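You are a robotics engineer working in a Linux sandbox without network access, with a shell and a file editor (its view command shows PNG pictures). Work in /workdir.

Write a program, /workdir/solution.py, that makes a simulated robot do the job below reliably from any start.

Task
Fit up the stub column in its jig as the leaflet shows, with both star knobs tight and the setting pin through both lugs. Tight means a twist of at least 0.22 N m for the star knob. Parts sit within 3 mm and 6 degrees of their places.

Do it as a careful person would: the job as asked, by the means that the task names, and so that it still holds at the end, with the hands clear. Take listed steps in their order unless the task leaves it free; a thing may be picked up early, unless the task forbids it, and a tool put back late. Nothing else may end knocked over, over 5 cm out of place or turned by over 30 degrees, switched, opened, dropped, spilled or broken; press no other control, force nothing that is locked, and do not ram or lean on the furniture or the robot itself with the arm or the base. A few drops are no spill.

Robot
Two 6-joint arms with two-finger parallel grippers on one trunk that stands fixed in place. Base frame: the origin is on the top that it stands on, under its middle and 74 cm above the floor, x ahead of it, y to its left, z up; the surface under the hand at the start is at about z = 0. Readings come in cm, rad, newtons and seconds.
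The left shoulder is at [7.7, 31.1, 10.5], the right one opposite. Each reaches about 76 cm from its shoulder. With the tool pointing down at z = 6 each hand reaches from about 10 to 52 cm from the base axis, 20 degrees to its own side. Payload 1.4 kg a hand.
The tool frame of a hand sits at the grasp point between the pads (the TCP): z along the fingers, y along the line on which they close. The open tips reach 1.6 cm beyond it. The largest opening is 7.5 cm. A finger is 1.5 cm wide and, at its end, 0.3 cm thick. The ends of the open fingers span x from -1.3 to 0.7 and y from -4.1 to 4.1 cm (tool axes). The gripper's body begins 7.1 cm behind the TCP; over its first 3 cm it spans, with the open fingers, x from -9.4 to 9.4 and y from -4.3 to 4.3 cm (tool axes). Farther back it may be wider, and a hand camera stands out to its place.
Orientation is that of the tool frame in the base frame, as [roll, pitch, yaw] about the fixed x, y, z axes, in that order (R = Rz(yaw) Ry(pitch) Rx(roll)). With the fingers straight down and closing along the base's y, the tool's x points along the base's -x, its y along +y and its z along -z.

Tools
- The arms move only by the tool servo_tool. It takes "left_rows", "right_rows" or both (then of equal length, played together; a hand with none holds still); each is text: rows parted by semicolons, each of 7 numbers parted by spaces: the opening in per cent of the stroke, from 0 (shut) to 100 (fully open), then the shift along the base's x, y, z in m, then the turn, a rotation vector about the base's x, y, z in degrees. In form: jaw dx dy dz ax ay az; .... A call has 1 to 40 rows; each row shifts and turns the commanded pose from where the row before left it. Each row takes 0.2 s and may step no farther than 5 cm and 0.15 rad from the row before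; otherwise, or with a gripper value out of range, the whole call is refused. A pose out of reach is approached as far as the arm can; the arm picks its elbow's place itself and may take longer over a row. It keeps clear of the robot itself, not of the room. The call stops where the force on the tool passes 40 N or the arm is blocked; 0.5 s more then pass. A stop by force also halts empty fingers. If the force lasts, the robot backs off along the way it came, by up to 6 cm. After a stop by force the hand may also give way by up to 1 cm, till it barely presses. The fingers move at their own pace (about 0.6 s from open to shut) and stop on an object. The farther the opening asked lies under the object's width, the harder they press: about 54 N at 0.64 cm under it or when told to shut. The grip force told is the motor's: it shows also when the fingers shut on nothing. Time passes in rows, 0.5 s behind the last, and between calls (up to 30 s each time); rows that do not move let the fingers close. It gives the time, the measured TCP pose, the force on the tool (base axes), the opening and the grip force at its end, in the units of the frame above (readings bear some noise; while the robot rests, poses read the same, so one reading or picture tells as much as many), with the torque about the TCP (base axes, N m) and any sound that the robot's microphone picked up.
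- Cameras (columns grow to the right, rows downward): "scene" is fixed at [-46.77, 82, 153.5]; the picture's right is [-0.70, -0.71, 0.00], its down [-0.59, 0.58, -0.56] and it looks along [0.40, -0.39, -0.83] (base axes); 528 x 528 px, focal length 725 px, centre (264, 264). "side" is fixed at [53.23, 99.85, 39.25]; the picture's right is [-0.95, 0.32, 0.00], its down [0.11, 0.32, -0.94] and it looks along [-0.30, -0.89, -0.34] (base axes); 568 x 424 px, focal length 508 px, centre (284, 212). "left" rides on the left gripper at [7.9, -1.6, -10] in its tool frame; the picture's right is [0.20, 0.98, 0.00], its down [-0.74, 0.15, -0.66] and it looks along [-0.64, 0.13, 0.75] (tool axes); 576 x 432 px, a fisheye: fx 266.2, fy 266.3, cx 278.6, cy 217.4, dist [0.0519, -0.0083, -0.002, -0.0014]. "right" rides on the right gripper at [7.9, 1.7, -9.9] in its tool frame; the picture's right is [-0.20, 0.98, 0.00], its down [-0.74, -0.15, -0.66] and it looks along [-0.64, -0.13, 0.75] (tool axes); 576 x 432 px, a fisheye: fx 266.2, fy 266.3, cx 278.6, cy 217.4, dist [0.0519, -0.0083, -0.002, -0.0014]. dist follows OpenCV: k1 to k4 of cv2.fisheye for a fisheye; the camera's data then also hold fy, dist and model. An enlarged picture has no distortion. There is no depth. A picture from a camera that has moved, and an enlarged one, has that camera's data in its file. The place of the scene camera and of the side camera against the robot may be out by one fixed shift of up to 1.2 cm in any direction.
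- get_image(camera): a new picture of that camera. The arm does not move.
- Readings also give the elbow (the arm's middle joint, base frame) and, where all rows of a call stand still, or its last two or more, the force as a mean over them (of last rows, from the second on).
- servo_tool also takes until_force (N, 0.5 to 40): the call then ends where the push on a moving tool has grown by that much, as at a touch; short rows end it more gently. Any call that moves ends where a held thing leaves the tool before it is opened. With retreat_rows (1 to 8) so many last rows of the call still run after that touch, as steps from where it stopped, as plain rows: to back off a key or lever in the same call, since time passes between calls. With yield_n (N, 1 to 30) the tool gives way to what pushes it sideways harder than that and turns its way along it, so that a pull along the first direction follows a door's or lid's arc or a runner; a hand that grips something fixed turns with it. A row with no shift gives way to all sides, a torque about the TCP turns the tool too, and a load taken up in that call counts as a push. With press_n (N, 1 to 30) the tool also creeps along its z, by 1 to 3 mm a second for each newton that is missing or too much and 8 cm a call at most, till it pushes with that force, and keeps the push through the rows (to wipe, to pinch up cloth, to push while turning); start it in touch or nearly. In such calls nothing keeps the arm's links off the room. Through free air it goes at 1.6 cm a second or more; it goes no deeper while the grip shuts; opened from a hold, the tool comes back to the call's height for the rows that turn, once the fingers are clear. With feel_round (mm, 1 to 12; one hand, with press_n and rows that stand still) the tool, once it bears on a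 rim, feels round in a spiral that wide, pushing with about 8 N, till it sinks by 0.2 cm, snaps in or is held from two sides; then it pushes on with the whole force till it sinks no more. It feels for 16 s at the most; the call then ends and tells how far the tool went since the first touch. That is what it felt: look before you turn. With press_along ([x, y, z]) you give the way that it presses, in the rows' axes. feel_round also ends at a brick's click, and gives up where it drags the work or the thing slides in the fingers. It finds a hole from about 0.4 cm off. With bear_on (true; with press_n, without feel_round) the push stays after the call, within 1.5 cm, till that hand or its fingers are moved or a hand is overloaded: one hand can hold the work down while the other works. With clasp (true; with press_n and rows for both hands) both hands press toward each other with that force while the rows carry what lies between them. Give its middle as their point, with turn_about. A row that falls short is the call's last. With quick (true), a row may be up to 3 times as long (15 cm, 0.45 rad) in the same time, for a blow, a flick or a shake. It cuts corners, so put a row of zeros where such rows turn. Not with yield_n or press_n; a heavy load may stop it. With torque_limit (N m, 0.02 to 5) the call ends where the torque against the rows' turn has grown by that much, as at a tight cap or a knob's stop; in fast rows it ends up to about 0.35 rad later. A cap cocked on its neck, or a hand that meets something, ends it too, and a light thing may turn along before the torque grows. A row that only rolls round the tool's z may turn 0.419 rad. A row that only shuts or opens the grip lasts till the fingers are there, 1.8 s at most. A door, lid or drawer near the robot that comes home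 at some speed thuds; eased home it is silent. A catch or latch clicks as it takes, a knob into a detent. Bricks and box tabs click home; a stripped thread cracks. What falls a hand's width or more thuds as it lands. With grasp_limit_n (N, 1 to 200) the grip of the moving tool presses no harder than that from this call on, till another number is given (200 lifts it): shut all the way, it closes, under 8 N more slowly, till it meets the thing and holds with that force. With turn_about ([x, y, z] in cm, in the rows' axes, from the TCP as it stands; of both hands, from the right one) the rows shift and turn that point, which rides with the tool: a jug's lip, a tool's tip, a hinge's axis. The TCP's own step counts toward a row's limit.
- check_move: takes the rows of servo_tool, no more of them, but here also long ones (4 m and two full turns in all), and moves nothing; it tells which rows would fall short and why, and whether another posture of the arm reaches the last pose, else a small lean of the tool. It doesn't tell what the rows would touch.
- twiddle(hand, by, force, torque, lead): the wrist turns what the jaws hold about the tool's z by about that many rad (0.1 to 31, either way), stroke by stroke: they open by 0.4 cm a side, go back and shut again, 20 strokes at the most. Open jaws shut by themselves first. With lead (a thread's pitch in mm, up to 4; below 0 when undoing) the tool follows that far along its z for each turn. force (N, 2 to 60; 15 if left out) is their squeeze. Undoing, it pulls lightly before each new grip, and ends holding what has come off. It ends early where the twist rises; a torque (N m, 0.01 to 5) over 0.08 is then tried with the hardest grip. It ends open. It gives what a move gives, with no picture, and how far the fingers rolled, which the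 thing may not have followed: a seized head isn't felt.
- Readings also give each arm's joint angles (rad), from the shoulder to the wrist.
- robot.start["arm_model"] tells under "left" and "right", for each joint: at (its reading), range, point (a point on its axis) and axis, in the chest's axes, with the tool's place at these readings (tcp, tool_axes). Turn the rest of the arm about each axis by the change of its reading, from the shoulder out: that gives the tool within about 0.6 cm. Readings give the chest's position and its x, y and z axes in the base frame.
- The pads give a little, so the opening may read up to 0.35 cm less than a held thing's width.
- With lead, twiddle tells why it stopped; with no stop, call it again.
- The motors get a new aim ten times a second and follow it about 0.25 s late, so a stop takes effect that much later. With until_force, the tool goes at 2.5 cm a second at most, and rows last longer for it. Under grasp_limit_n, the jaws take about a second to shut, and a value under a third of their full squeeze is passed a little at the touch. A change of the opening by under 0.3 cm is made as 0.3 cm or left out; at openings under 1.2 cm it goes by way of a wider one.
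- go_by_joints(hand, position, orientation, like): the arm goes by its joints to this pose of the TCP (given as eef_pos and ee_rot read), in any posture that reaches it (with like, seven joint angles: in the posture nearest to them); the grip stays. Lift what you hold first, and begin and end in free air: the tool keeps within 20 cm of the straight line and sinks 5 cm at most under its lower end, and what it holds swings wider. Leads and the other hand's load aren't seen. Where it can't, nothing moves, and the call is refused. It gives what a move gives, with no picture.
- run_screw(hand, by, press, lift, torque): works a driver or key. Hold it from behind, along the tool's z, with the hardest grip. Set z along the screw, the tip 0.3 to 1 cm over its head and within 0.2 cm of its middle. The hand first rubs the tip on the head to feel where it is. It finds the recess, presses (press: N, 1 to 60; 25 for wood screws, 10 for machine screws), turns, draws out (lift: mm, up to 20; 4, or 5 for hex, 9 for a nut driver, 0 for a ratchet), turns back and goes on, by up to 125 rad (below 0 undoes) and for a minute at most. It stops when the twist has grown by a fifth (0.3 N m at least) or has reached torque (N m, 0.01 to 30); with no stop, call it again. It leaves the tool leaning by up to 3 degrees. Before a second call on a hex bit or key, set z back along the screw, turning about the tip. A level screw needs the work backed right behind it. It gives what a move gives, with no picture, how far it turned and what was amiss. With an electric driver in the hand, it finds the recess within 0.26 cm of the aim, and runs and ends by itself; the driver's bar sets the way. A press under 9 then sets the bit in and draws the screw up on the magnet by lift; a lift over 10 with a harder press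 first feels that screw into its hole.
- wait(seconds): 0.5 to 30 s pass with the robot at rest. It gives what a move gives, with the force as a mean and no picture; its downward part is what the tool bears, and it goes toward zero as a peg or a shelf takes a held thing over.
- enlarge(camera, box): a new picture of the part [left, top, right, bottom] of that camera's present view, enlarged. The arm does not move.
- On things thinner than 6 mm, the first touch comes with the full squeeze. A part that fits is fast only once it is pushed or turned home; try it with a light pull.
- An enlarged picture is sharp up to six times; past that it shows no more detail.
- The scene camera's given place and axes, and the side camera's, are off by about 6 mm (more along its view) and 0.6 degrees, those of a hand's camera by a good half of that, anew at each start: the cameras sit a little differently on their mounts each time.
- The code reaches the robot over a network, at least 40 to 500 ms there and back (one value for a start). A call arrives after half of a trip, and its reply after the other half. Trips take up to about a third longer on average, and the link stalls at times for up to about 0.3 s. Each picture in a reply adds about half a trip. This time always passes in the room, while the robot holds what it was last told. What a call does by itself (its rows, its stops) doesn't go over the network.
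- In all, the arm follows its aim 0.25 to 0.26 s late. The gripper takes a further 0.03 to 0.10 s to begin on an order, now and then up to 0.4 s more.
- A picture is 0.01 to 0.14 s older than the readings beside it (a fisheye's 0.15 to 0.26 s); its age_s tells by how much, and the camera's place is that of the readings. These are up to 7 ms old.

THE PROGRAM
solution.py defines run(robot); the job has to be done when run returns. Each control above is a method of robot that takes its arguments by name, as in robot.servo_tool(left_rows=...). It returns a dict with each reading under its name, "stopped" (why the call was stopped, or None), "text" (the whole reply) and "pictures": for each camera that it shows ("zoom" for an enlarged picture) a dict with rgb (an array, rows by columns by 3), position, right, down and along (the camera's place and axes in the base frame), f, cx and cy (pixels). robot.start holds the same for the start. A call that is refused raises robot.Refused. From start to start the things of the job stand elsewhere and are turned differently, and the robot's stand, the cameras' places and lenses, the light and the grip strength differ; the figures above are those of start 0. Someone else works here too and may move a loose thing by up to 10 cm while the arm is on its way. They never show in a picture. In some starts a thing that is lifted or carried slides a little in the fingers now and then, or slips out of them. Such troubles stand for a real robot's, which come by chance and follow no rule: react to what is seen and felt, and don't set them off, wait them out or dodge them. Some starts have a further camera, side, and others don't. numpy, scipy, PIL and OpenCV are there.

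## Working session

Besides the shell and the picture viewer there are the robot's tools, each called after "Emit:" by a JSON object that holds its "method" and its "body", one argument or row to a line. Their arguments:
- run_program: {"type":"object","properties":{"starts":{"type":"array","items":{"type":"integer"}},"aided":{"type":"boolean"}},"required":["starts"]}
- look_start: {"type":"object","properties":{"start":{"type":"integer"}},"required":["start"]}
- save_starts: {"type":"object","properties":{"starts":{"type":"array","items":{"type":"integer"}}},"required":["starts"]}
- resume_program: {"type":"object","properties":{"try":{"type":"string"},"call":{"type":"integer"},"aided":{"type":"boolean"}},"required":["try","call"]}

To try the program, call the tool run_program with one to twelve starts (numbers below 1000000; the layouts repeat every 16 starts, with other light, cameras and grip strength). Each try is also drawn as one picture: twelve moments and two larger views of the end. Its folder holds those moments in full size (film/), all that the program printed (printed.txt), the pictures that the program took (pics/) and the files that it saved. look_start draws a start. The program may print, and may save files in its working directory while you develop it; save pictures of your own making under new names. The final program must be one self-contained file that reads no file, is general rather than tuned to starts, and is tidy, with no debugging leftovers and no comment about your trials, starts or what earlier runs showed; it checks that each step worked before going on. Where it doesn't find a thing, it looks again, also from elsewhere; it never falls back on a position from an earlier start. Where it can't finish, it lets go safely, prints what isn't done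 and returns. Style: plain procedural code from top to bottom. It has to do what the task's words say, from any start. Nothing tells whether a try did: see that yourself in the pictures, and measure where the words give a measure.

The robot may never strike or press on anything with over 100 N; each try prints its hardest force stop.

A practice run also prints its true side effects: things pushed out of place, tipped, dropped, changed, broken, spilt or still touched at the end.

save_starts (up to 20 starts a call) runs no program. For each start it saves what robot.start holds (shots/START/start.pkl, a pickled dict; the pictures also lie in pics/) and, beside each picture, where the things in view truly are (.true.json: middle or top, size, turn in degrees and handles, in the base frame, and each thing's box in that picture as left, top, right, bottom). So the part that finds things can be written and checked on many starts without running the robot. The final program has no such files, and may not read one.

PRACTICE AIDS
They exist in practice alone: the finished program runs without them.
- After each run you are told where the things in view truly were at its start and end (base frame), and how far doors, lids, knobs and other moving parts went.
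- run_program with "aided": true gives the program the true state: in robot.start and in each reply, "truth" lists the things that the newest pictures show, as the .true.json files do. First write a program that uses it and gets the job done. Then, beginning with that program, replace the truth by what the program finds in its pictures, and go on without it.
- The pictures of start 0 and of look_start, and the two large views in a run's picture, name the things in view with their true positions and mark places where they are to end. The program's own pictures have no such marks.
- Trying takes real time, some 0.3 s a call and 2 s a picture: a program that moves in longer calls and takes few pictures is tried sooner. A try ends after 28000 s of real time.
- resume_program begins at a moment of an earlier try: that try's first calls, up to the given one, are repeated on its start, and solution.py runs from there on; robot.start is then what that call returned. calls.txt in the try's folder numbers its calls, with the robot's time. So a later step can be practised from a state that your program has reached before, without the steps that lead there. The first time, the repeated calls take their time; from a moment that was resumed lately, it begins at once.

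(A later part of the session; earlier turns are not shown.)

```bash
cd /workdir; grep -nE "== TRIAL|TROUBLE|UPSET|SLID" runs/046_start419/log.txt | awk '{print $1,$2,$3,$4,$5,$6,$7,$8}' | head -60; sed -n 1,400p dev/handle.py
```

```text
9:UPSET {}      
54:== TRIAL 0     
144:== TRIAL 1     
176:SLID pin [-0.11 -0. 0.08 1.25 4.47 1.4
186:SLID pin [ 0.12 0.01 -0.14 -0.97 -3.81
205:SLID pin [-0.13 -0.03 0.16 0.36 4.02 1.95]
215:SLID pin [ 0.11 0.01 -0.12 -0.98 -2.72
234:SLID pin [-0.17 -0.04 0.21 0.69 5.5 2.72]
240:SLID pin [ 0.21 0.02 -0.23 -1.38 -5.32
241:TROUBLE the pin does not find the hole
258:== TRIAL 2     
389:== TRIAL 3     
470:TROUBLE the pin does not find the hole
487:== TRIAL 4     
571:TROUBLE the pin does not find the hole
600:UPSET {}      
627:SLID pin [-0.2 -0.02 0.06 1.4 10.87 2.88]
629:TROUBLE something holds the pin up None 
640:UPSET {}      
656:SLID pin [ 0.09 -0.01 -0.1 -3.22 -4.83
from plan import *

# ---------------------------------------------------------------- close looks

LOOSE = doubt(0.6, 0.6, yaw=3)
SEATED = doubt(0.04, 0.04, 0.01, 0.3, 0.3, 0.6)
UNSEATED = doubt(0.2, 0.2, 0.2, 3, 3, 3)
GRIPPED = doubt(0.06, 0.04, 0.06, 0.7, 1, 0.7)
SLIPPED = doubt(0.5, 0.05, 0.5, 2, 10, 2)


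def in_own_frame(at, root):
    """A doubt about the parent's origin and axes, as it is in the frame of a child at that pose."""
    back = at[:3, :3].T
    return np.block([[back, back @ np.cross(at[:3, 3], np.eye(3))], [np.zeros((3, 3)), back]]) @ root


def corners_of(things, name):
    return apply(placed(things, name), things[name]['mesh']['edges'][:, 0])


def put(things, name, parent, at, homed=True):
    """Notes where a thing is. A home is a pose that it keeps to, so that the errors of many looks do not add up."""
    things[name].update(parent=parent, at=at, home=at if homed else None)


def attach(things, name, parent):
    put(things, name, parent, inverse(placed(things, parent)) @ placed(things, name), False)


def home_of(n):
    return n['at'] if n.get('home') is None else n['home']


def loosen(n, root):
    """Frees a node about its home, beginning from where it stands."""
    n.update(at=home_of(n), root=root, u=np.linalg.lstsq(root, to_twist(inverse(home_of(n)) @ n['at']), rcond=None)[0])


def turn_tabs(things, scene, picture):
    """Turns the post by a right angle, or end for end, if its tabs have shown better that way in the last few looks."""
    turns, scores = [end @ turn('z', a) for end in (np.eye(4), shift(z=10) @ turn('x', 180)) for a in (0, 90)], []
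    for M in local(scene['post']) @ np.array(turns):
        seen = outline(dict(scene, post=dict(scene['post'], at=M, root=None)), picture, 'camera', 3)
        rows = (seen['owner'] == 'post') & (seen['own'][:, 2] > 10.1) & (M[2, 2] > -0.7)
        offsets, strengths = edges_near(picture, seen['pixels'][rows], seen['normals'][rows], 3) if rows.any() else np.zeros((2, 1, 1))
        scores.append((strengths * np.exp(-0.25 * offsets ** 2)).max(1).sum() / (len(offsets) + 8))
    scores = 0.7 * things['post'].get('tabs', 0) + np.array(scores)
    note('post tabs', scores)
    best = np.argmax(scores + (0.15, 0, 0, 0))
    scene['post'].update(at=local(scene['post']) @ turns[best], u=np.zeros(6))
    things['post'].update(at=things['post']['at'] @ turns[best], tabs=scores[np.arange(4) ^ best])


def merit(n):
    return n['matched'] - 0.4 * n['expected']


def better(scene, second, name):
    """The second of two fitted scenes if it shows a node clearly better than the first."""
    return second if merit(second[name]) > merit(scene[name]) + 0.025 * scene[name]['expected'] else scene


def second_try(scene, views, name, root, judged):
    """Searches afresh for one node of a fit; gives the scene that shows the judged node better."""
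    second = {key: dict(n) for key, n in scene.items()}
    second[name].update(root=root, u=np.zeros(6))
    if len(views) > 1 and second[name]['parent'] not in SIDE:
        search(second, name, *views[0])
        fit(second, views[:1], (3, 2))
        second[name].update(at=local(second[name]), root=root / 3, u=np.zeros(6))
    search(second, name, *views[-1], blurs=(12, 7, 4, 2) if len(views) > 1 else (6, 4, 2, 1), count=1000)
    second[name].update(at=local(second[name]), root=root, u=np.zeros(6))
    fit(second, views, (6, 4, 2), 6)
    note('AGAIN', name, judged, share(scene[judged]), share(second[judged]), merit(scene[judged]), merit(second[judged]))
    return better(scene, second, judged)


def follow_slide(scene, views, name):
    """Tries a held thing farther and farther down between the fingers; gives the scene that shows it best."""
    down, best = -unit(placed(scene, scene[name]['parent'])[2, :3] * (1, 0, 1)), scene
    for far in np.arange(0.25, 3.3, 0.3):
        second, at = {key: dict(n) for key, n in scene.items()}, pose(far * down) @ local(scene[name])
        second[name].update(at=at, root=in_own_frame(at, 2 * GRIPPED), u=np.zeros(6))
        fit(second, views[:1], (4,))
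        fit(second, views, (8, 4, 2), 6)
        note('   slide', far, share(second[name]), merit(second[name]), merit(scene[name]))
        best = better(best, second, name)
    return best


def levelled(M, before):
    """The pose M of a thing that has only slid and turned on the bench since it stood as before."""
    return flat(*M[:2, 3], before[2, 3], yaw_of(M @ inverse(before))) @ pose(rotation=before[:3, :3])


def surroundings(cell, hand, anchor, unsure):
    """The nodes that a look fits: what the hand holds and what stands with the anchor. Other things near by only hide."""
    things, near = cell['things'], {}
    for name in things:
        top = lineage(things, name)[-1]
        if name == anchor == other(hand):
            near[name] = dict(things[name], mesh=fingers_mesh(cell['now'][name + '_grip_width']))
        elif top in (hand, anchor) and name != hand:
            near[name] = dict(things[name], at=things[name]['at'] if top == hand or name in unsure else home_of(things[name]), root=None)
        elif top not in SIDE and np.linalg.norm(things[top]['at'][:2, 3] - things[hand]['at'][:2, 3]) < 22:
            near[name] = dict(things[name], root=None, traced=False)
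    return near


def look(cell, hand, focus, points=None, unsure=None, rough=False):
    """Fits the hand, its load and what stands with the focus to new pictures; gives the share of the focus's edges
    that were found, or None where it is out of sight. An enlarged picture is added round the points, if there are any."""
    views = [(wide_picture(cell, hand), 'camera')]
    things, arm, tool, unsure = cell['things'], cell[hand], tool_now(cell, hand), unsure or {}
    anchor = lineage(things, focus)[-1]
    near = surroundings(cell, hand, anchor, unsure)
    held = [name for name in near if near[name]['parent'] == hand]
    scene = scene_of(cell, hand, tool, cell['now'][hand + '_grip_width'], near, doubt(0.3, 0.3, 0.3, 0.7, 0.7, 0.7))
    if anchor in (*SIDE, 'jig'):
        lost, wide = hand, doubt(0.7, 0.7, 0.5, 1, 1, 1.5)
    else:
        lost, wide = anchor, doubt(1, 1, 0.5, yaw={'knob': 15, 'holder': 2, 'rest': 2}.get(kind_of(anchor), 5))
        scene[lost]['root'] = LOOSE
    if rough and anchor != hand:
        scene[lost]['root'] = wide
        search(scene, lost, *views[0])
    fit(scene, views, (7, 4))
    for name in near:
        if near[name]['traced'] and near[name]['parent']:
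            loosen(scene[name], in_own_frame(near[name]['at'], GRIPPED) if name in held else unsure.get(name, SEATED))
    fit(scene, views, (3, 2))
    if points is not None:
        points = apply(placed(scene, focus) @ inverse(placed(things, focus)), points)
        views.append((close_picture(cell, hand, apply(inverse(placed(scene, 'camera')), points)), 'camera'))
        fit(scene, views, (9, 5, 3, 2), 6)
    judged = focus if focus not in unsure or focus == anchor else near[focus]['parent']
    if anchor != hand and scene[judged]['expected'] > 40 and share(scene[judged]) < 0.55:
        scene = second_try(scene, views, lost, wide, judged)
    if points is not None and focus == anchor == 'post':
        turn_tabs(things, scene, views[1][0])
    for name, root in unsure.items():
        if name != anchor and scene[name]['expected'] > 40 and share(scene[name]) < 0.66:
            scene = second_try(scene, views, name, root, name)
    for name in held:
        if rough and anchor == hand:
            scene = follow_slide(scene, views, name)
        if scene[name]['expected'] > 40 and share(scene[name]) < 0.62:
            scene = second_try(scene, views, name, in_own_frame(near[name]['at'], SLIPPED), name)
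    note('look', snap(scene, views, focus), focus, ' '.join(f"{n[:3]}{n[-1]}={share(scene[n]):.2f}/{scene[n]['expected']:.0f}" for n in near if n in (focus, anchor, *held, *unsure)),
         'hand', np.array(step_between(tool, placed(scene, hand))) * (1, 1, 1, 57.3, 57.3, 57.3))
    found = {name: local(scene[name]) for name in near if share(scene[name]) > 0.38}
    if any(name not in held for name in found):
        found[anchor] = levelled(local(scene[anchor]), things[anchor]['at'])
        things[hand]['at'] = found[anchor] @ inverse(local(scene[anchor])) @ placed(scene, hand)
        arm['drift'] = np.eye(4)
        arm['drift'] = from_twist(step_between(tool_now(cell, hand), things[hand]['at']))
    for name, at in found.items():
        note(*('   moved', name, to_twist(inverse(things[name]['at']) @ at) * (1, 1, 1, 57.3, 57.3, 57.3)) * (name == focus or name in held))
        things[name]['at'] = at
        if name in held and np.linalg.norm(np.linalg.solve(GRIPPED, to_twist(at @ inverse(home_of(things[name]))))) > 4:
            note('SLID', name, to_twist(at @ inverse(home_of(things[name]))) * (1, 1, 1, 57.3, 57.3, 57.3))
            things[name]['home'] = at
    return share(scene[focus]) if scene[focus]['expected'] > 25 else None


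def still_held(cell, name):
    thing = cell['things'][name]
    return thing['parent'] in SIDE and abs(cell['now'][thing['parent'] + '_grip_width'] - thing['grip']['width']) < 0.35


def look_at_load(cell, name):
    """Sees how a thing lies in the fingers, where it may have slid down."""
    things = cell['things']
    hand, corners = things[name]['parent'], corners_of(things, name)
    found = look(cell, hand, name, np.vstack([corners, corners - (0, 0, 2)]), rough=True)
    if not still_held(cell, name) or found is not None and found < 0.38:
        raise Trouble(f'the {name} is not in the fingers')


def inspect(cell, name, unsure=None):
    """Goes to look at a thing from near by and from one of its broad sides; gives the share of its edges that were found."""
    sides = np.array([(0, a * 0.7, 0.7) for a in BOTH]) @ turn('z', yaw_of(placed(cell['things'], name)))[:3, :3].T
    hand = view(cell, corners_of(cell['things'], name).mean(0), 28 if cell['unseen'] else 21, sides=None if name in ('post', *LOADS) else sides)
    if hand is None:
        return 0.0
    look(cell, hand, lineage(cell['things'], name)[-1], rough=True)
    return look(cell, hand, name, corners_of(cell['things'], name), unsure or {name: UNSEATED}) or 0.0


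# ---------------------------------------------------------------- the first look round

def locate(cell, name, views):
    """Enters a thing among the known ones if the views show it, and a close look at a small one bears that out;
    tells whether they do."""
    found = []
    for M, score in candidates(cell, views, kind_of(name), 3):
        if score > 0.22:
            M, edges = confirm(cell, views, name, M)
            found += [(score * edges, M)] if edges > max(0.4, 0.15 / score) else []
    note('locate', name, [(round(float(s), 2), M[:2, 3]) for s, M in found])
    for _, M in sorted(found, key=lambda entry: -entry[0]):
        cell['things'].update(group(cell, name, M))
        if name == 'leaflet':
            del cell['unseen'][1:]
        if name in ('leaflet', *LOADS) or inspect(cell, name) > 0.4:
            return True
        del cell['things'][name]
    return False


def survey(cell):
    """Calibrates both arms on the jig and finds every thing on the bench."""
    for hand in SIDE:
        glide(cell, hand, shift(-2, 0, 5) @ tool_now(cell, hand) @ turn('y', -12), 2)
        park(cell, hand)
    for spots in ([(32, 14), (32, -4)], [(40, 30), (40, -25)], [(22, 0), (22, 10)]):
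        for hand, spot in zip(SIDE, spots):
            view(cell, (*spot, 0), 36, [hand])
            calibrate_mount(cell, hand)
        cell['bench'] = bench_top(cell)
        jig, score = candidates(cell, cell['views'], 'jig', 1)[0]
        if score > 0.55:
            break
    else:
        raise Trouble('the jig was not found')
    for hand, spots in zip(SIDE, ([(24, 48), (46, 52), (62, 40)], [(24, -14), (46, -22), (34, -42)])):
        for roll, distance in ((1.4, 30), (0.0, 26), (-1.2, 30), (0.0, 38)):
            view(cell, jig[:3, 3] + (0, 4 * SIDE[hand], 2), distance, [hand], roll * SIDE[hand])
        for spot in spots:
            view(cell, (*spot, 0), 36, [hand])
        calibrate_mount(cell, hand)
    jig, counts = calibrate_joints(cell, jig)
    if min(counts.values()) < 2:
        raise Trouble('the arms could not be calibrated on the jig')
    cell['things'].update(group(cell, 'jig', jig))
    missing = ['rest', 'holder', 'leaflet', 'post', 'strap 1', 'strap 2', 'knob 1', 'knob 2']
    for spots in ([], [(30, 70), (50, 0)], [(12, 50), (12, -8)], [(50, 25), (58, -35)], [(15, 18), (15, -50)], [(60, 65), (35, 5)]):
        for hand, spot in zip(SIDE, spots):
            view(cell, (*spot, 0), 33, [hand])
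        cell['bench'] = bench_top(cell)
        missing = [name for name in missing if not locate(cell, name, cell['views'])]
        if not missing:
            cell.update(unseen=[], views=[])
            return
    raise Trouble('not found: ' + ', '.join(missing))


# ---------------------------------------------------------------- finding a lost thing

COLOURS = {'post': 'red', 'knob': 'red', 'pin': 'brass'}


def look_round(cell, target, distance, sides=None):
    """Looks at a point; gives a scene of all known things, fitted to what the hand sees, or None if no hand can."""
    cell['views'].clear()
    hand, things = view(cell, target, distance, sides=sides), cell['things']
    if hand is None:
        return None
    known = {name: dict(n, root=None if n['parent'] or name == 'jig' else LOOSE / 2)
             for name, n in things.items() if lineage(things, name)[-1] not in SIDE}
    scene = scene_of(cell, hand, tool_now(cell, hand), cell['now'][hand + '_grip_width'], known, doubt(0.4, 0.4, 0.3, 0.7, 0.7, 0.7))
    fit(scene, [(cell['views'][-1]['picture'], 'camera')], (7, 4, 3, 2))
    return scene


def strange(cell, scene, picture, kind, width):
    """A picture of the newest view with only those edges that border on a kind's colour and that nothing known accounts for."""
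    seen, eye, (height, breadth) = cell['views'][-1], placed(scene, 'camera'), picture['rgb'].shape[:2]
    maps = colour_maps(cell, seen)
    mask = cv2.dilate((maps[COLOURS.get(kind, 'steel')] > 0.3).astype(np.uint8), np.ones((7, 7))) * cv2.erode(maps['clear'].astype(np.uint8), np.ones((5, 5)))
    for frame, half in STAND + arm_blocks(cell, other(seen['hand']), joints_now(cell, other(seen['hand']))) + [block(0, 0, 1, 43, 0, 31, placed(scene, 'leaflet') @ inverse(BOARD))]:
        points = apply(inverse(eye) @ frame, np.array(list(itertools.product(np.linspace(-1, 1, 5), repeat=3))) * (half + 0.5))
        if (points[:, 2] > 3).sum() > 3:
            cv2.fillConvexPoly(mask, cv2.convexHull(project(seen['picture'], points[points[:, 2] > 3]).astype(np.int32)), 0)
    rays = sight(picture, np.stack(np.meshgrid(np.arange(breadth), np.arange(height)), -1))
    mask = cv2.remap(mask.astype(np.float32), project(seen['picture'], rays).astype(np.float32), None, cv2.INTER_LINEAR)
    known = np.ones_like(mask)
    columns, rows = outline(scene, picture, 'camera', 2)['pixels'].astype(int).T
    known[rows, columns] = 0
    mask = (mask * cv2.erode(known, np.ones((width, width))))[..., None]
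    return {key: picture[key] for key in picture if key != 'maps'} | {'gradients': {blur: [g * mask for g in gradients(picture, blur)] for blur in (0.8, 1.4)}}


def strange_spots(cell, scene, kind, size, near):
    """The places on the bench round which the newest view has the most edges that may be those of a lost thing."""
    picture = cell['views'][-1]['picture']
    gx, gy = gradients(strange(cell, scene, picture, kind, 7), 0.8)
    rows, columns = np.nonzero((gx * gx + gy * gy).sum(2) > 0.6)
    points = on_level(picture, placed(scene, 'camera'), np.c_[columns, rows], 1.2)
    borders = GROUND[:, 0, 1] - CELL / 2, GROUND[0, :, 0] - CELL / 2
    density = np.pad(np.histogram2d(points[:, 1], points[:, 0], borders)[0], (0, 1)).clip(0, 8) * cv2.erode(cell['bench'], np.ones((19, 19)))
    density = cv2.GaussianBlur(density, (0, 0), size / 4 / CELL) / (1 + (np.linalg.norm(GROUND - near[:2], axis=2) / 20) ** 2)
    spots = []
    while len(spots) < 3 and density.max() > 0.04:
        spots.append(np.r_[GROUND[np.unravel_index(density.argmax(), density.shape)], 1.2])
        note('  spot', spots[-1], density.max())
        density[np.linalg.norm(GROUND - spots[-1][:2], axis=2) < 0.5 * size + 2] = 0
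    return spots


def guesses(kind, picture, eye, spot):
    """Slides the outlines of a thing, lying in many ways, over an enlarged picture of a spot; gives the poses that meet most edges."""
    small = {'rgb': picture['rgb'][::3, ::3], **{key: picture[key] / 3 for key in ('f', 'cx', 'cy')}}
    maps = np.array([cv2.resize(m, None, fx=1 / 3, fy=1 / 3, interpolation=cv2.INTER_AREA) for m in edge_maps(picture, 5)])
    corners, rng, found = MESH[kind]['edges'][:, 0], np.random.default_rng(0), []
    scale = apply(inverse(eye), spot)[2] / small['f']
    half = 2 * int(2 / scale)
    windows = np.lib.stride_tricks.sliding_window_view(np.pad(maps, ((0, 0), (half, half), (half, half))), (2 * half + 1,) * 2, (1, 2))
    for count in range(6000):
        axis, tilt = rng.uniform(0, 360), max(rng.uniform(-50, 50), 0)
        M = turn('zxz', (axis, tilt, rng.uniform(0, 360))) @ RESTING[kind][count % len(RESTING[kind])]
        low, high = apply(M, corners).min(0), apply(M, corners).max(0)
        M = pose((*spot[:2] - (low + high)[:2] / 2, (spot[2] if spot[2] > 9 else rng.choice((0, 2.2))) - low[2])) @ M
        points, ways, _ = edge_points(small, MESH[kind], inverse(eye) @ M, 4)
        pixels, ahead = (project(small, apply(inverse(eye) @ M, P)) for P in (points, points + 0.01 * ways))
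        bins = np.round(np.arctan2(*((ahead - pixels) * (1, -1)).T) / (np.pi / 8)).astype(int) % 8
        sums = windows[bins, pixels[:, 1].astype(int), pixels[:, 0].astype(int), ::2, ::2].sum(0, dtype=np.int32)
        row, column = np.unravel_index(sums.argmax(), sums.shape)
        aside = eye[:3, :2] @ (2 * np.array([column, row]) - half) * scale
        found.append((sums.max() / 255 - 0.18 * len(pixels), pose(aside) @ M))
    chosen = []
    for _, M in sorted(found, key=lambda entry: -entry[0])[:300]:
        if len(chosen) < 10 and all(np.abs(apply(M, corners) - apply(before, corners)).max() > 1.2 for before in chosen):
            chosen.append(M)
    return chosen


def fit_stray(kind, M, sights, standing):
    """Fits a guess, made in the first of some sights, to all of them; each is a picture and its camera's pose.
    The standing things may hide a part of it. Gives its node."""
    frame = pose(apply(M, middle_of(kind)), sights[0][1][:3, :3])
    scene = {k: node(None, eye, root=doubt(0.12, 0.12) if len(sights) > 1 else None) for k, (_, eye) in enumerate(sights)}
    scene |= {'frame': node(None, frame, root=doubt(0.2, 0.2, 0.8, 6, 6, 2.5)), kind: node('frame', inverse(frame) @ M, MESH[kind])}
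    views = [(picture, k) for k, (picture, _) in enumerate(sights)]
    search(scene, 'frame', *views[-1], blurs=(7, 4, 2.5), count=400)
    if len(sights) > 1:
        search(scene, 0, *views[0], blurs=(7, 4), count=100)
    fit(scene, views, (7, 5, 3))
    scene |= standing
    fit(scene, views, (2,))
    return dict(scene[kind], at=placed(scene, kind))


def lying_at(cell, kind, M):
    """Corrects a seen pose by what is known of it: a thing that is nearly level is level, and it rests on something.
    Gives None for a pose in mid-air."""
    middle = middle_of(kind)
    for rest in RESTING[kind]:
        if (M @ inverse(rest))[2, 2] > 0.998 or kind == 'pin' and abs(M[2, 0]) < 0.06:
            level = turn('z', yaw_of(M @ inverse(rest))) @ rest
            M = pose(apply(M, middle) - apply(level, middle)) @ level
    points, blocks = skin(kind, M), obstacles(dict(cell, unseen=[]))
    heights = np.arange(1.3, -1.6, -0.04)
    touches = np.array([min(P[:, 2].min(), *(gaps_to(frame, half, P).min() for frame, half in blocks)) < 0.02
                        for P in points + heights[:, None, None] * (0, 0, 1)])
    landings = heights[1:][touches[1:] & ~touches[:-1]]
    if len(landings):
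        return shift(z=min(landings, key=abs)) @ M
    return M if touches.any() else None


def recognise(cell, name, spot, size):
    """Looks closely at a spot from above and then from aside; enters the thing among the known ones if two views
    agree that it lies there and a third bears them out, and tells whether they do."""
    kind, sides, before = kind_of(name), None, []
    for count in range(3):
        scene = look_round(cell, spot, 18 + size, sides)
        if scene is None:
            return False
        rim = np.vstack([np.c_[circle(*spot[:2], size / 2 + 2), np.full(20, z)] for z in (0.5, 3)])
        picture = close_picture(cell, cell['views'][-1]['hand'], apply(inverse(placed(scene, 'camera')), rim))
        fit(scene, [(cell['views'][-1]['picture'], 'camera'), (picture, 'camera')], (5, 3, 2))
        keep(dict(scene=scene, picture=picture, spot=spot, name=name, size=size, seen={k: v for k, v in cell['views'][-1].items() if k != 'colours'}), 'rec')
        newest = strange(cell, scene, picture, kind, 9), placed(scene, 'camera')
        standing = {'known ' + key: node(None, placed(scene, key), scene[key]['mesh'], traced=False) for key in cell['things'] if key in scene and key not in SIDE}
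        fits = sorted((fit_stray(kind, M, [newest], standing) for M in guesses(kind, *newest, spot)), key=merit, reverse=True)[:4]
        pairs = [fit_stray(kind, n['at'], sights, standing) for earlier, made in before
                 for sights, nodes in (([earlier, newest], made), ([newest, earlier], fits)) for n in nodes]
        best = max(pairs or fits, key=merit)
        note('RECOGNISE', snap({'camera': node(None, newest[1]), 'x': node(None, best['at'], MESH[kind])}, [(picture, 'camera')], name), name, count, spot, [round(float(share(n)), 2) for n in pairs or fits], share(best), best['expected'], best['at'][:3, 2:].T)
        M = lying_at(cell, kind, best['at'])
        if share(best) > 0.5 - 0.04 * count and pairs and M is not None:
            cell['things'][name] = dict(node(None, M, MESH[kind]), perched=skin(kind, M)[:, 2].min() > 0.5)
            if inspect(cell, name) > 0.4:
                return True
            del cell['things'][name]
        if max(share(n) for n in fits + [best]) < 0.35:
            return False
        before, spot = [(newest, fits)], apply(best['at'], middle_of(kind)).clip((0, -99, 0), (99, 99, 14))
        heading = np.degrees(np.arctan2(*best['at'][1::-1, 1]))
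        sides = np.array([apply(turn('yz', (40, heading + a)), (0, 0, 1)) for a in range(0, 360, 30) if count or abs(wrap(a, 180)) < 31])
        sides = sides[sides @ unit(newest[1][:3, 3] - spot) < 0.85]
    return False


def hunt(cell, name, lost_at):
    """Searches the bench for a thing, outward from where it was lost."""
    cell['things'].pop(name, None)
    size = np.linalg.norm(np.sort(np.ptp(MESH[kind_of(name)]['edges'][:, 0], axis=0))[1:])
```

```bash
cd /workdir; sed -n 400,780p dev/handle.py
```

```text
    size = np.linalg.norm(np.sort(np.ptp(MESH[kind_of(name)]['edges'][:, 0], axis=0))[1:])
    tops = [frame[2, 3] + half[2] for frame, half in obstacles(cell) if gaps_to(frame, half, np.r_[lost_at[:2], frame[2, 3]]) < 1]
    tried, spots = [], [np.r_[lost_at[:2], top] for top in tops if 9 < top < lost_at[2]][-1:]
    cell['unseen'] = [block(*lost_at[:2], 30, 30, 0, 9 if name == 'post' else 6)]
    for dx, dy in ((0, 0), (-8, 0), (4, 15), (4, -15), (14, 0), (-12, 20), (-12, -20), (0, 35), (0, -35), (20, 25), (20, -25), (0, 0)):
        scene = look_round(cell, (lost_at[0] + dx, lost_at[1] + dy, 0), 30)
        if scene:
            spots += strange_spots(cell, scene, kind_of(name), size, lost_at + (dx, dy, 0))
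        while spots:
            spot = spots.pop(0)
            if sum(np.linalg.norm(spot - before) < 3 for before in tried) < 2:
                tried.append(spot)
                if recognise(cell, name, spot, size):
                    cell['unseen'] = []
                    return
    raise Trouble(f'the {name} was not found')


def find_tray(cell, tray):
    """Finds a tray that has been moved, with what it bears."""
    things = cell['things']
    x, y, _ = things[tray]['at'][:3, 3]
    for part in [part for part in things if tray in lineage(things, part)]:
        del things[part]
    cell.update(unseen=[block(x, y, 30, 30, 0, 9)], views=[])
    for dx, dy in ((0, 0), (-10, 0), (5, 14), (5, -14), (14, 0), (-12, 18), (-12, -18)):
        if view(cell, (x + dx, y + dy, 0), 32) and locate(cell, tray, cell['views']):
            cell['unseen'] = []
            return
    raise Trouble(f'the {tray} was not found')


def seek(cell, name, places):
    """Finds a thing that is not in a hand: at one of these stations, on a tray that has been moved, or anywhere round about."""
    things = cell['things']
    lost_at = corners_of(things, name).mean(0)
    for place in places:
        put(things, name, place['parent'], home_of(place), place['parent'])
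        if np.linalg.norm(corners_of(things, name).mean(0) - lost_at) < 9:
            if inspect(cell, name) > 0.47:
                put(things, name, place['parent'], things[name]['at'], place['parent'])
                return
            if place['parent'] in LOADS and inspect(cell, place['parent'], {name: UNSEATED}) < 0.35:
                find_tray(cell, place['parent'])
                if name in things and inspect(cell, name) > 0.47:
                    return
    hunt(cell, name, lost_at)


# ---------------------------------------------------------------- picking up

def hover(cell, hand, tools):
    """Goes through free air to the first of these poses that the arm takes with ease, or else to the last."""
    balls, blocks = load_balls(cell, hand), obstacles(cell, hand)
    choices = [joints_for(cell[hand], tool) for tool in tools]
    easy = (q for q in choices if leeway(cell[hand], q) > 0.05 and clearance(cell, hand, q, balls, blocks)[0] > 0.9)
    travel(cell, hand, next(easy, choices[-1]))


def reach_for(cell, name, hand, g, way, unsure=None, place=None):
    """Brings the open fingers round a thing, or round the place where it should be, by sight."""
    things = cell['things']
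    place = place or things[name]

    def tool(out):
        return where(cell, place) @ way['alike'] @ g['tool'] @ out

    def seen(rough):
        found = look(cell, hand, name, corners_of(things, name), unsure, rough)
        if found is not None and found < 0.38:
            raise Trouble(f'the {name} is not where it was')

    if place['parent'] != other(hand):
        park(cell, other(hand))
    cell[hand]['jaw'] = g['opening']
    hover(cell, hand, [shift(z=more) @ tool(way['exit']) for more in (2.5, 1.2, 0)])
    seen(True)
    if miss(cell, hand, tool(way['exit']))[1] > 25 or not ways_at(cell, name, place, {0: (hand, dict(g, slack=0.15))}, [way['alike']]):
        raise Trouble(f'the {name} cannot be taken that way')
    for out, within in ((way['exit'], 0.2), (np.eye(4), 0.12)):
        for tries in range(4):
            far, turned = miss(cell, hand, tool(out))
            note('  miss', far, turned)
            if far < within * (1 + tries / 2) and turned < 1.5 + tries / 2:
                break
            if far > 2 and tries > 1 or turned > 25:
                raise Trouble(f'the {hand} hand does not get to the {name}')
            settle(cell, hand, tool(out), within)
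            seen(False)
        else:
            if miss(cell, hand, tool(out))[0] > 0.5:
                raise Trouble(f'the {hand} hand does not get to the {name}')


def grasp(cell, name, hand, g, way):
    """Shuts the fingers on a thing and sees how it lies between them."""
    things = cell['things']
    width = open_to(cell, hand, 0)
    note('  shut', width)
    if abs(width - g['width']) > 0.3:
        raise Trouble(f'the {name} was not gripped')
    things[name].update(at=things[name]['at'] @ way['alike'], home=None, grip=g)
    look(cell, hand, name, corners_of(things, name), {name: doubt(0.05, 0.1, 0.02, 1, 0.5, 1.5)})
    off = to_twist(inverse(things[hand]['at']) @ placed(things, name) @ g['tool'])
    note('  gripped', off * (1, 1, 1, 57.3, 57.3, 57.3))
    put(things, name, hand, from_twist(off * (1, 0, 1, 0, 1, 0)) @ inverse(g['tool']))


def pick(cell, name, plan):
    """Takes a thing by the planned grip and lifts it clear."""
    things, hand, g = cell['things'], plan['hand'], plan['grip']
    note('PICK', name, hand, 'lean', g['lean'], 'cost', plan['cost'], 't', cell['now']['time'])
    place = dict(things[name])
    reach_for(cell, name, hand, g, plan['from'])
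    grasp(cell, name, hand, g, plan['from'])
    clear = lifted(kind_of(name), place, placed(things, name), 0.5)
    if name != 'pin' or place['parent'] != 'head':
        rise(cell, hand, 1.2, 5)
    for _ in range(3):
        settle(cell, hand, clear @ inverse(things[name]['at']), 0.5, tries=2)
        look_at_load(cell, name)
        if placed(things, name)[2, 3] > clear[2, 3] - 0.6:
            break


def hand_over(cell, name, goal):
    """Passes a held thing to the other hand, which takes it by a grip that suits the goal."""
    giver, held = present_hold(cell, name)
    q, g, way = choose_meeting(cell, name, goal)
    travel(cell, giver, q)
    look_at_load(cell, name)
    reach_for(cell, name, other(giver), g, way)
    grasp(cell, name, other(giver), g, way)
    open_to(cell, giver, held['opening'])
    glide(cell, giver, tool_now(cell, giver) @ shift(z=-APART), 0.7)
    park(cell, giver)
    look_at_load(cell, name)


# ---------------------------------------------------------------- setting down
# For each kind: how far over its place it first meets something, how it is tilted to go in, and what is looked at.
# A gusset can only be tilted away from the post, so its aim is shifted from attempt to attempt instead.

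MEETS = {'sole': 1.7, 'strap': 2.0, 'knob': 1.05, 'post': 0.6, 'gusset': 0.56, 'head': 0.6, 'lug': 0.56}
TILTS = {'post': (0.0, 2.5, 2.5, 1.5, 1.5), 'gusset': (-0.56, 0.9, 0.3, 4, 3), 'head': (0.0, 2.5, 1.0, 3, 2), 'lug': (-0.56, 1.1, 0.3, 4, 3)}
OFF_POST = (0, 0.12, 0.24, 0.34, -0.06, 0.2)
SIGHT = {'sole': (5.5, 5.5, 2.5), 'strap': (3.5, 1.5, 3), 'knob': (2.2, 2.2, 3.5), 'post': (5, 5, 3), 'gusset': (3, 2.5, 4),
         'head': (4.7, 2.8, 1.5), 'lug': (3, 2.5, 4), 'pin': (2.8, 2.5, 2)}


def goal_of(cell, plan):
    return where(cell, plan['place']) @ plan['to']['alike']


def off_goal(cell, name, plan):
    """The twist from the planned pose to the held thing."""
    return to_twist(inverse(goal_of(cell, plan)) @ placed(cell['things'], name))


def holding_at(cell, name, plan, M):
    """The tool pose that holds the thing at M from its planned pose."""
    return goal_of(cell, plan) @ M @ inverse(cell['things'][name]['at'])


def look_at_place(cell, name, plan, rough=False):
    """Looks at the held thing and at the place that it goes to."""
    if not still_held(cell, name):
        raise Trouble(f'the {name} slipped out')
    x, y, z = SIGHT[kind_of(name)]
    points = apply(goal_of(cell, plan), list(itertools.product((-x, x), (-y, y), (-0.5, z))))
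    if name == 'pin':
        points = np.vstack([points, corners_of(cell['things'], name)])
    base = plan['place']['parent']
    for afresh in (rough, True):
        found = look(cell, plan['hand'], base or name, None if rough and base else points, rough=afresh)
        if found is None or found > 0.3:
            return
    raise Trouble(f'the {base or name} was not seen')


def carry(cell, name, plan):
    """Takes the held thing through free air to just short of its place; where the post will hide it, it is looked at first."""
    M, back = goal_of(cell, plan), inverse(cell['things'][name]['at'])
    if kind_of(name) == 'gusset' and plan['place']['parent'] == 'sole' and back[0, 0] < 0:
        hover(cell, plan['hand'], [M @ shift(1.5, y, z) @ back for z in (6.5, 5) for y in (6, -6, 4.5, -4.5)] + [lifted('gusset', plan['place'], M) @ back])
        look_at_load(cell, name)
        back = inverse(cell['things'][name]['at'])
    hover(cell, plan['hand'], [lifted(kind_of(name), plan['place'], M, more) @ back for more in (2, 1, 0)])
    look_at_place(cell, name, plan, rough=True)
    look_at_load(cell, name)
    ways = ways_at(cell, name, plan['place'], {0: present_hold(cell, name)}, [plan['to']['alike']])
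    if not ways:
        raise Trouble(f'the {name} has shifted too far in the fingers')
    plan['to'] = ways[0]


def line_up(cell, name, plan, M, within, point=(0, 0, 0)):
    """Brings the held thing, by sight, to M from its planned pose."""
    hand, things = plan['hand'], cell['things']
    for _ in range(4):
        settle(cell, hand, holding_at(cell, name, plan, M), 0.7 * within, apply(things[name]['at'], point))
        look_at_place(cell, name, plan)
        far, turned = miss(cell, hand, holding_at(cell, name, plan, M), apply(things[name]['at'], point))
        note('  lined', far, turned, off_goal(cell, name, plan) * (1, 1, 1, 57.3, 57.3, 57.3))
        if far < within and turned < 0.9:
            return
        if far > 1.2:
            break
    if far > within + 0.45:
        raise Trouble(f'something holds the {name} up')


def tilted(key, level):
    return shift(*key[:3]) @ shift(z=level) @ turn('xy', key[3:]) @ shift(z=-level)


def lead(cell, name, plan, keys, level=0.0):
    """Leads the held thing through poses, each x, y, z, roll and pitch about a point at that level."""
    keys = np.array(keys, float)
    path = np.vstack([np.linspace(a, b, 4 + int(2 * np.abs(b - a)[:3].max()), endpoint=False) for a, b in zip(keys, keys[1:])] + [keys[-1]])
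    return sweep(cell, plan['hand'], [holding_at(cell, name, plan, tilted(key, level)) for key in path])


def seat(cell, name, plan, attempt):
    """One try at setting the held thing into its place. A close fit goes in tilted: its lowest corner is set
    inside the hole and drawn into the hole's corner, and the thing is righted as it sinks."""
    kind, hand = kind_of(name), plan['hand']
    meets = MEETS[kind]
    if kind in TILTS:
        level, length, width, roll, pitch = TILTS[kind]
        a, b = 1 if kind == 'gusset' else (-1) ** (attempt // 2), (-1) ** attempt
        x, y, dip = -0.1 * a, -0.13 * b, length * sine(pitch) + width * sine(roll)
        keys = [(x, y, meets + dip + 0.25, -roll * b, pitch * a), (x, y, meets + dip - 0.3, -roll * b, pitch * a),
                (0.45 * a, 0.5 * b, meets + dip - 0.5, -roll * b, pitch * a), (0.05 * a, 0.05 * b, -0.3, 0, 0)]
        keys = keys + np.outer((1, 1, 1.6, 1.6), (OFF_POST[attempt] * (kind == 'gusset'), 0, 0, 0, 0))
    else:
        level, keys = 0.0, [(0, 0, meets + 0.3, 0, 0), (0, 0, -0.3, 0, 0)]
    if attempt:
        look_at_load(cell, name)
    line_up(cell, name, plan, tilted(keys[0], level), 0.12, (0, 0, level))
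    lead(cell, name, plan, keys, level)
    note('  seat', attempt, off_goal(cell, name, plan) * (1, 1, 1, 57.3, 57.3, 57.3), cell['now'][hand + '_wrist_force'])
    depth = 0.3
    if off_goal(cell, name, plan)[2] > 0.15:
        depth = 0.7
        stir = [(0.35 * a, 0.35 * b, -0.6, b, -a) for a, b in ((1, 0), (0, 1), (-1, 0), (0, -1))]
        lead(cell, name, plan, [(0, 0, -0.3, 0, 0)] + stir + [(0, 0, -0.7, 0, 0)], level)
    look_at_place(cell, name, plan)
    seated = off_goal(cell, name, plan)[2] < 0.5 * min(meets, 0.8)
    note('  seat seen', off_goal(cell, name, plan) * (1, 1, 1, 57.3, 57.3, 57.3))
    rise(cell, hand, depth - 0.15 if seated else depth + meets + 0.5)
    return seated


def lower(cell, hand, most):
    """Lowers a hand by small steps till something stops it; tells whether something did."""
    heights = [tool_now(cell, hand)[2, 3]]
    rise(cell, hand, -0.3)
    for _ in np.arange(0, most, 0.3):
        rise(cell, hand, -0.3)
        heights.append(tool_now(cell, hand)[2, 3])
        note('  stand', heights[0] - heights[-1])
        if len(heights) > 3 and heights[-3] - heights[-1] < 0.2:
            rise(cell, hand, 0.25)
            return True
    return False


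def drag(cell, name, plan):
    """Presses the shut fingertips on a thing, draws it along and finds it again."""
    hand = plan['hand']
    note('DRAG', name, hand, plan['grip']['lean'], plan['drag'], plan['cost'])
    reach_for(cell, name, hand, plan['grip'], plan['from'])
    lower(cell, hand, 2)
    rise(cell, hand, -0.7)
    glide(cell, hand, pose(plan['drag']) @ tool_now(cell, hand), 0.5)
    note('  dragged', tool_now(cell, hand)[:3, 3], cell['now'][hand + '_wrist_force'])
    rise(cell, hand, 4.5, 6)
    hunt(cell, name, corners_of(cell['things'], name).mean(0) + plan['drag'])


def stand(cell, name, plan):
    """Sets the held thing on the bare bench."""
    line_up(cell, name, plan, shift(z=2 if name == 'sole' else 1.2), 0.25)
    if not lower(cell, plan['hand'], 4):
        raise Trouble(f'the {name} did not meet the bench')


def let_go(cell, name, plan, short=np.eye(4)):
    """Opens the fingers, draws them away and makes sure that the thing is seen in its place."""
    things, hand, place = cell['things'], plan['hand'], plan['place']
    at = place['at'] @ plan['to']['alike'] @ short
    away = placed(things, place['parent']) @ at @ inverse(things[name]['at']) @ plan['to']['exit']
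    at = at @ inverse(plan['to']['alike'])
    open_to(cell, hand, plan['grip']['opening'])
    put(things, name, place['parent'], at, place['parent'] and 'strokes' not in place)
    glide(cell, hand, away, 0.7)
    slack = np.inf if not place['parent'] else 2.5 if 'strokes' in place or name == 'pin' else 1
    found = look(cell, hand, name, corners_of(things, name), {name: UNSEATED}, rough=not place['parent'])
    for again in (True, False):
        off = to_twist(inverse(at) @ things[name]['at'])
        note('IN PLACE', name, found, off * (1, 1, 1, 57.3, 57.3, 57.3))
        if (found or 0) > 0.45 and np.linalg.norm(off / (0.35, 0.35, 0.25, 0.07, 0.07, 0.07)) < slack:
            return
        if again:
            found = inspect(cell, name)
    raise Trouble(f'the {name} is not in its place')


# ---------------------------------------------------------------- the knobs

ON_STUD = doubt(0.03, 0.03, 0.15, 0.3, 0.3, 6)


def twist(cell, hand, axis, degrees, **options):
    """Turns the tool clockwise, as seen from above, about an upright axis through this point."""
    tool, about = tool_now(cell, hand), pose(axis)
    return sweep(cell, hand, [about @ turn('z', -a) @ inverse(about) @ tool for a in degrees * eased(int(abs(degrees) / 5) + 3)], **options)


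def start_thread(cell, name, plan):
    """Sets the knob on its stud and turns it under a light push until a pull no longer lifts it."""
    hand, axis, stroke = plan['hand'], goal_of(cell, plan)[:3, 3], plan['to']['stroke']
    for _ in range(6):
        line_up(cell, name, plan, shift(z=MEETS['knob'] + 0.3), 0.1)
        rise(cell, hand, -1.1)
        twist(cell, hand, axis, stroke)
        low = tool_now(cell, hand)[2, 3]
        rise(cell, hand, 1.5)
        note('  thread', off_goal(cell, name, plan), tool_now(cell, hand)[2, 3] - low)
        if tool_now(cell, hand)[2, 3] - low < 0.27 and off_goal(cell, name, plan)[2] < 1.2:
            rise(cell, hand, -0.8)
            plan['to']['alike'] = plan['to']['alike'] @ turn('z', -stroke)
            return
        rise(cell, hand, 0.8)
        twist(cell, hand, axis, -stroke)
    raise Trouble(f'the {name} did not take its thread')


def tighten(cell, hand, axis):
    """Turns on by small steps until the twist is about twice the one asked; tells whether it got there."""
    for _ in range(8):
        twist(cell, hand, axis, 3)
        note('  torque', cell['now'][hand + '_moment'][2], yaw_of(tool_now(cell, hand)))
        if cell['now'][hand + '_moment'][2] > 0.52:
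            twist(cell, hand, axis, -1.5)
            return True
    return False


def run_down(cell, name, goal, hand, g, way):
    """Runs a knob down its stud stroke by stroke and tightens it."""
    things, start = cell['things'], where(cell, goal) @ way['alike']
    axis, g = start[:3, 3], dict(g, opening=STROKE)

    def new_grip():
        """Takes the knob's first pair of hollows after the stroke's start; gives how far after it they lie."""
        knob = placed(things, name)
        late = (yaw_of(start) - yaw_of(knob) + 12) % 60 - 12
        put(things, name, 'jig', inverse(placed(things, 'jig')) @ flat(*axis[:2], knob[2, 3], yaw_of(start) - late), False)
        return max(late, 0)

    late = new_grip()
    reach_for(cell, name, hand, g, dict(way, alike=np.eye(4)), {name: ON_STUD})
    for _ in range(50):
        height = placed(things, name)[2, 3] - axis[2]
        open_to(cell, hand, 0)
        attach(things, name, hand)
        stopped = twist(cell, hand, axis, way['stroke'] - late, torque_limit=0.3)
        note('  stroke', way['stroke'] - late, height, cell['now'][hand + '_grip_width'], cell['now'][hand + '_moment'], stopped)
        tight = stopped and height < 0.3 and tighten(cell, hand, axis)
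        away, yaw = tool_now(cell, hand) @ way['exit'], yaw_of(placed(things, name))
        late = new_grip()
        open_to(cell, hand, STROKE)
        if tight:
            glide(cell, hand, away)
            return
        twist(cell, hand, axis, wrap(yaw - yaw_of(placed(things, name)) + 90) - 90)
        settle(cell, hand, placed(things, name) @ g['tool'], 0.3)
        if (look(cell, hand, name, unsure={name: ON_STUD}, rough=True) or 0) < 0.35:
            raise Trouble(f'the {name} is not seen on its stud')
```

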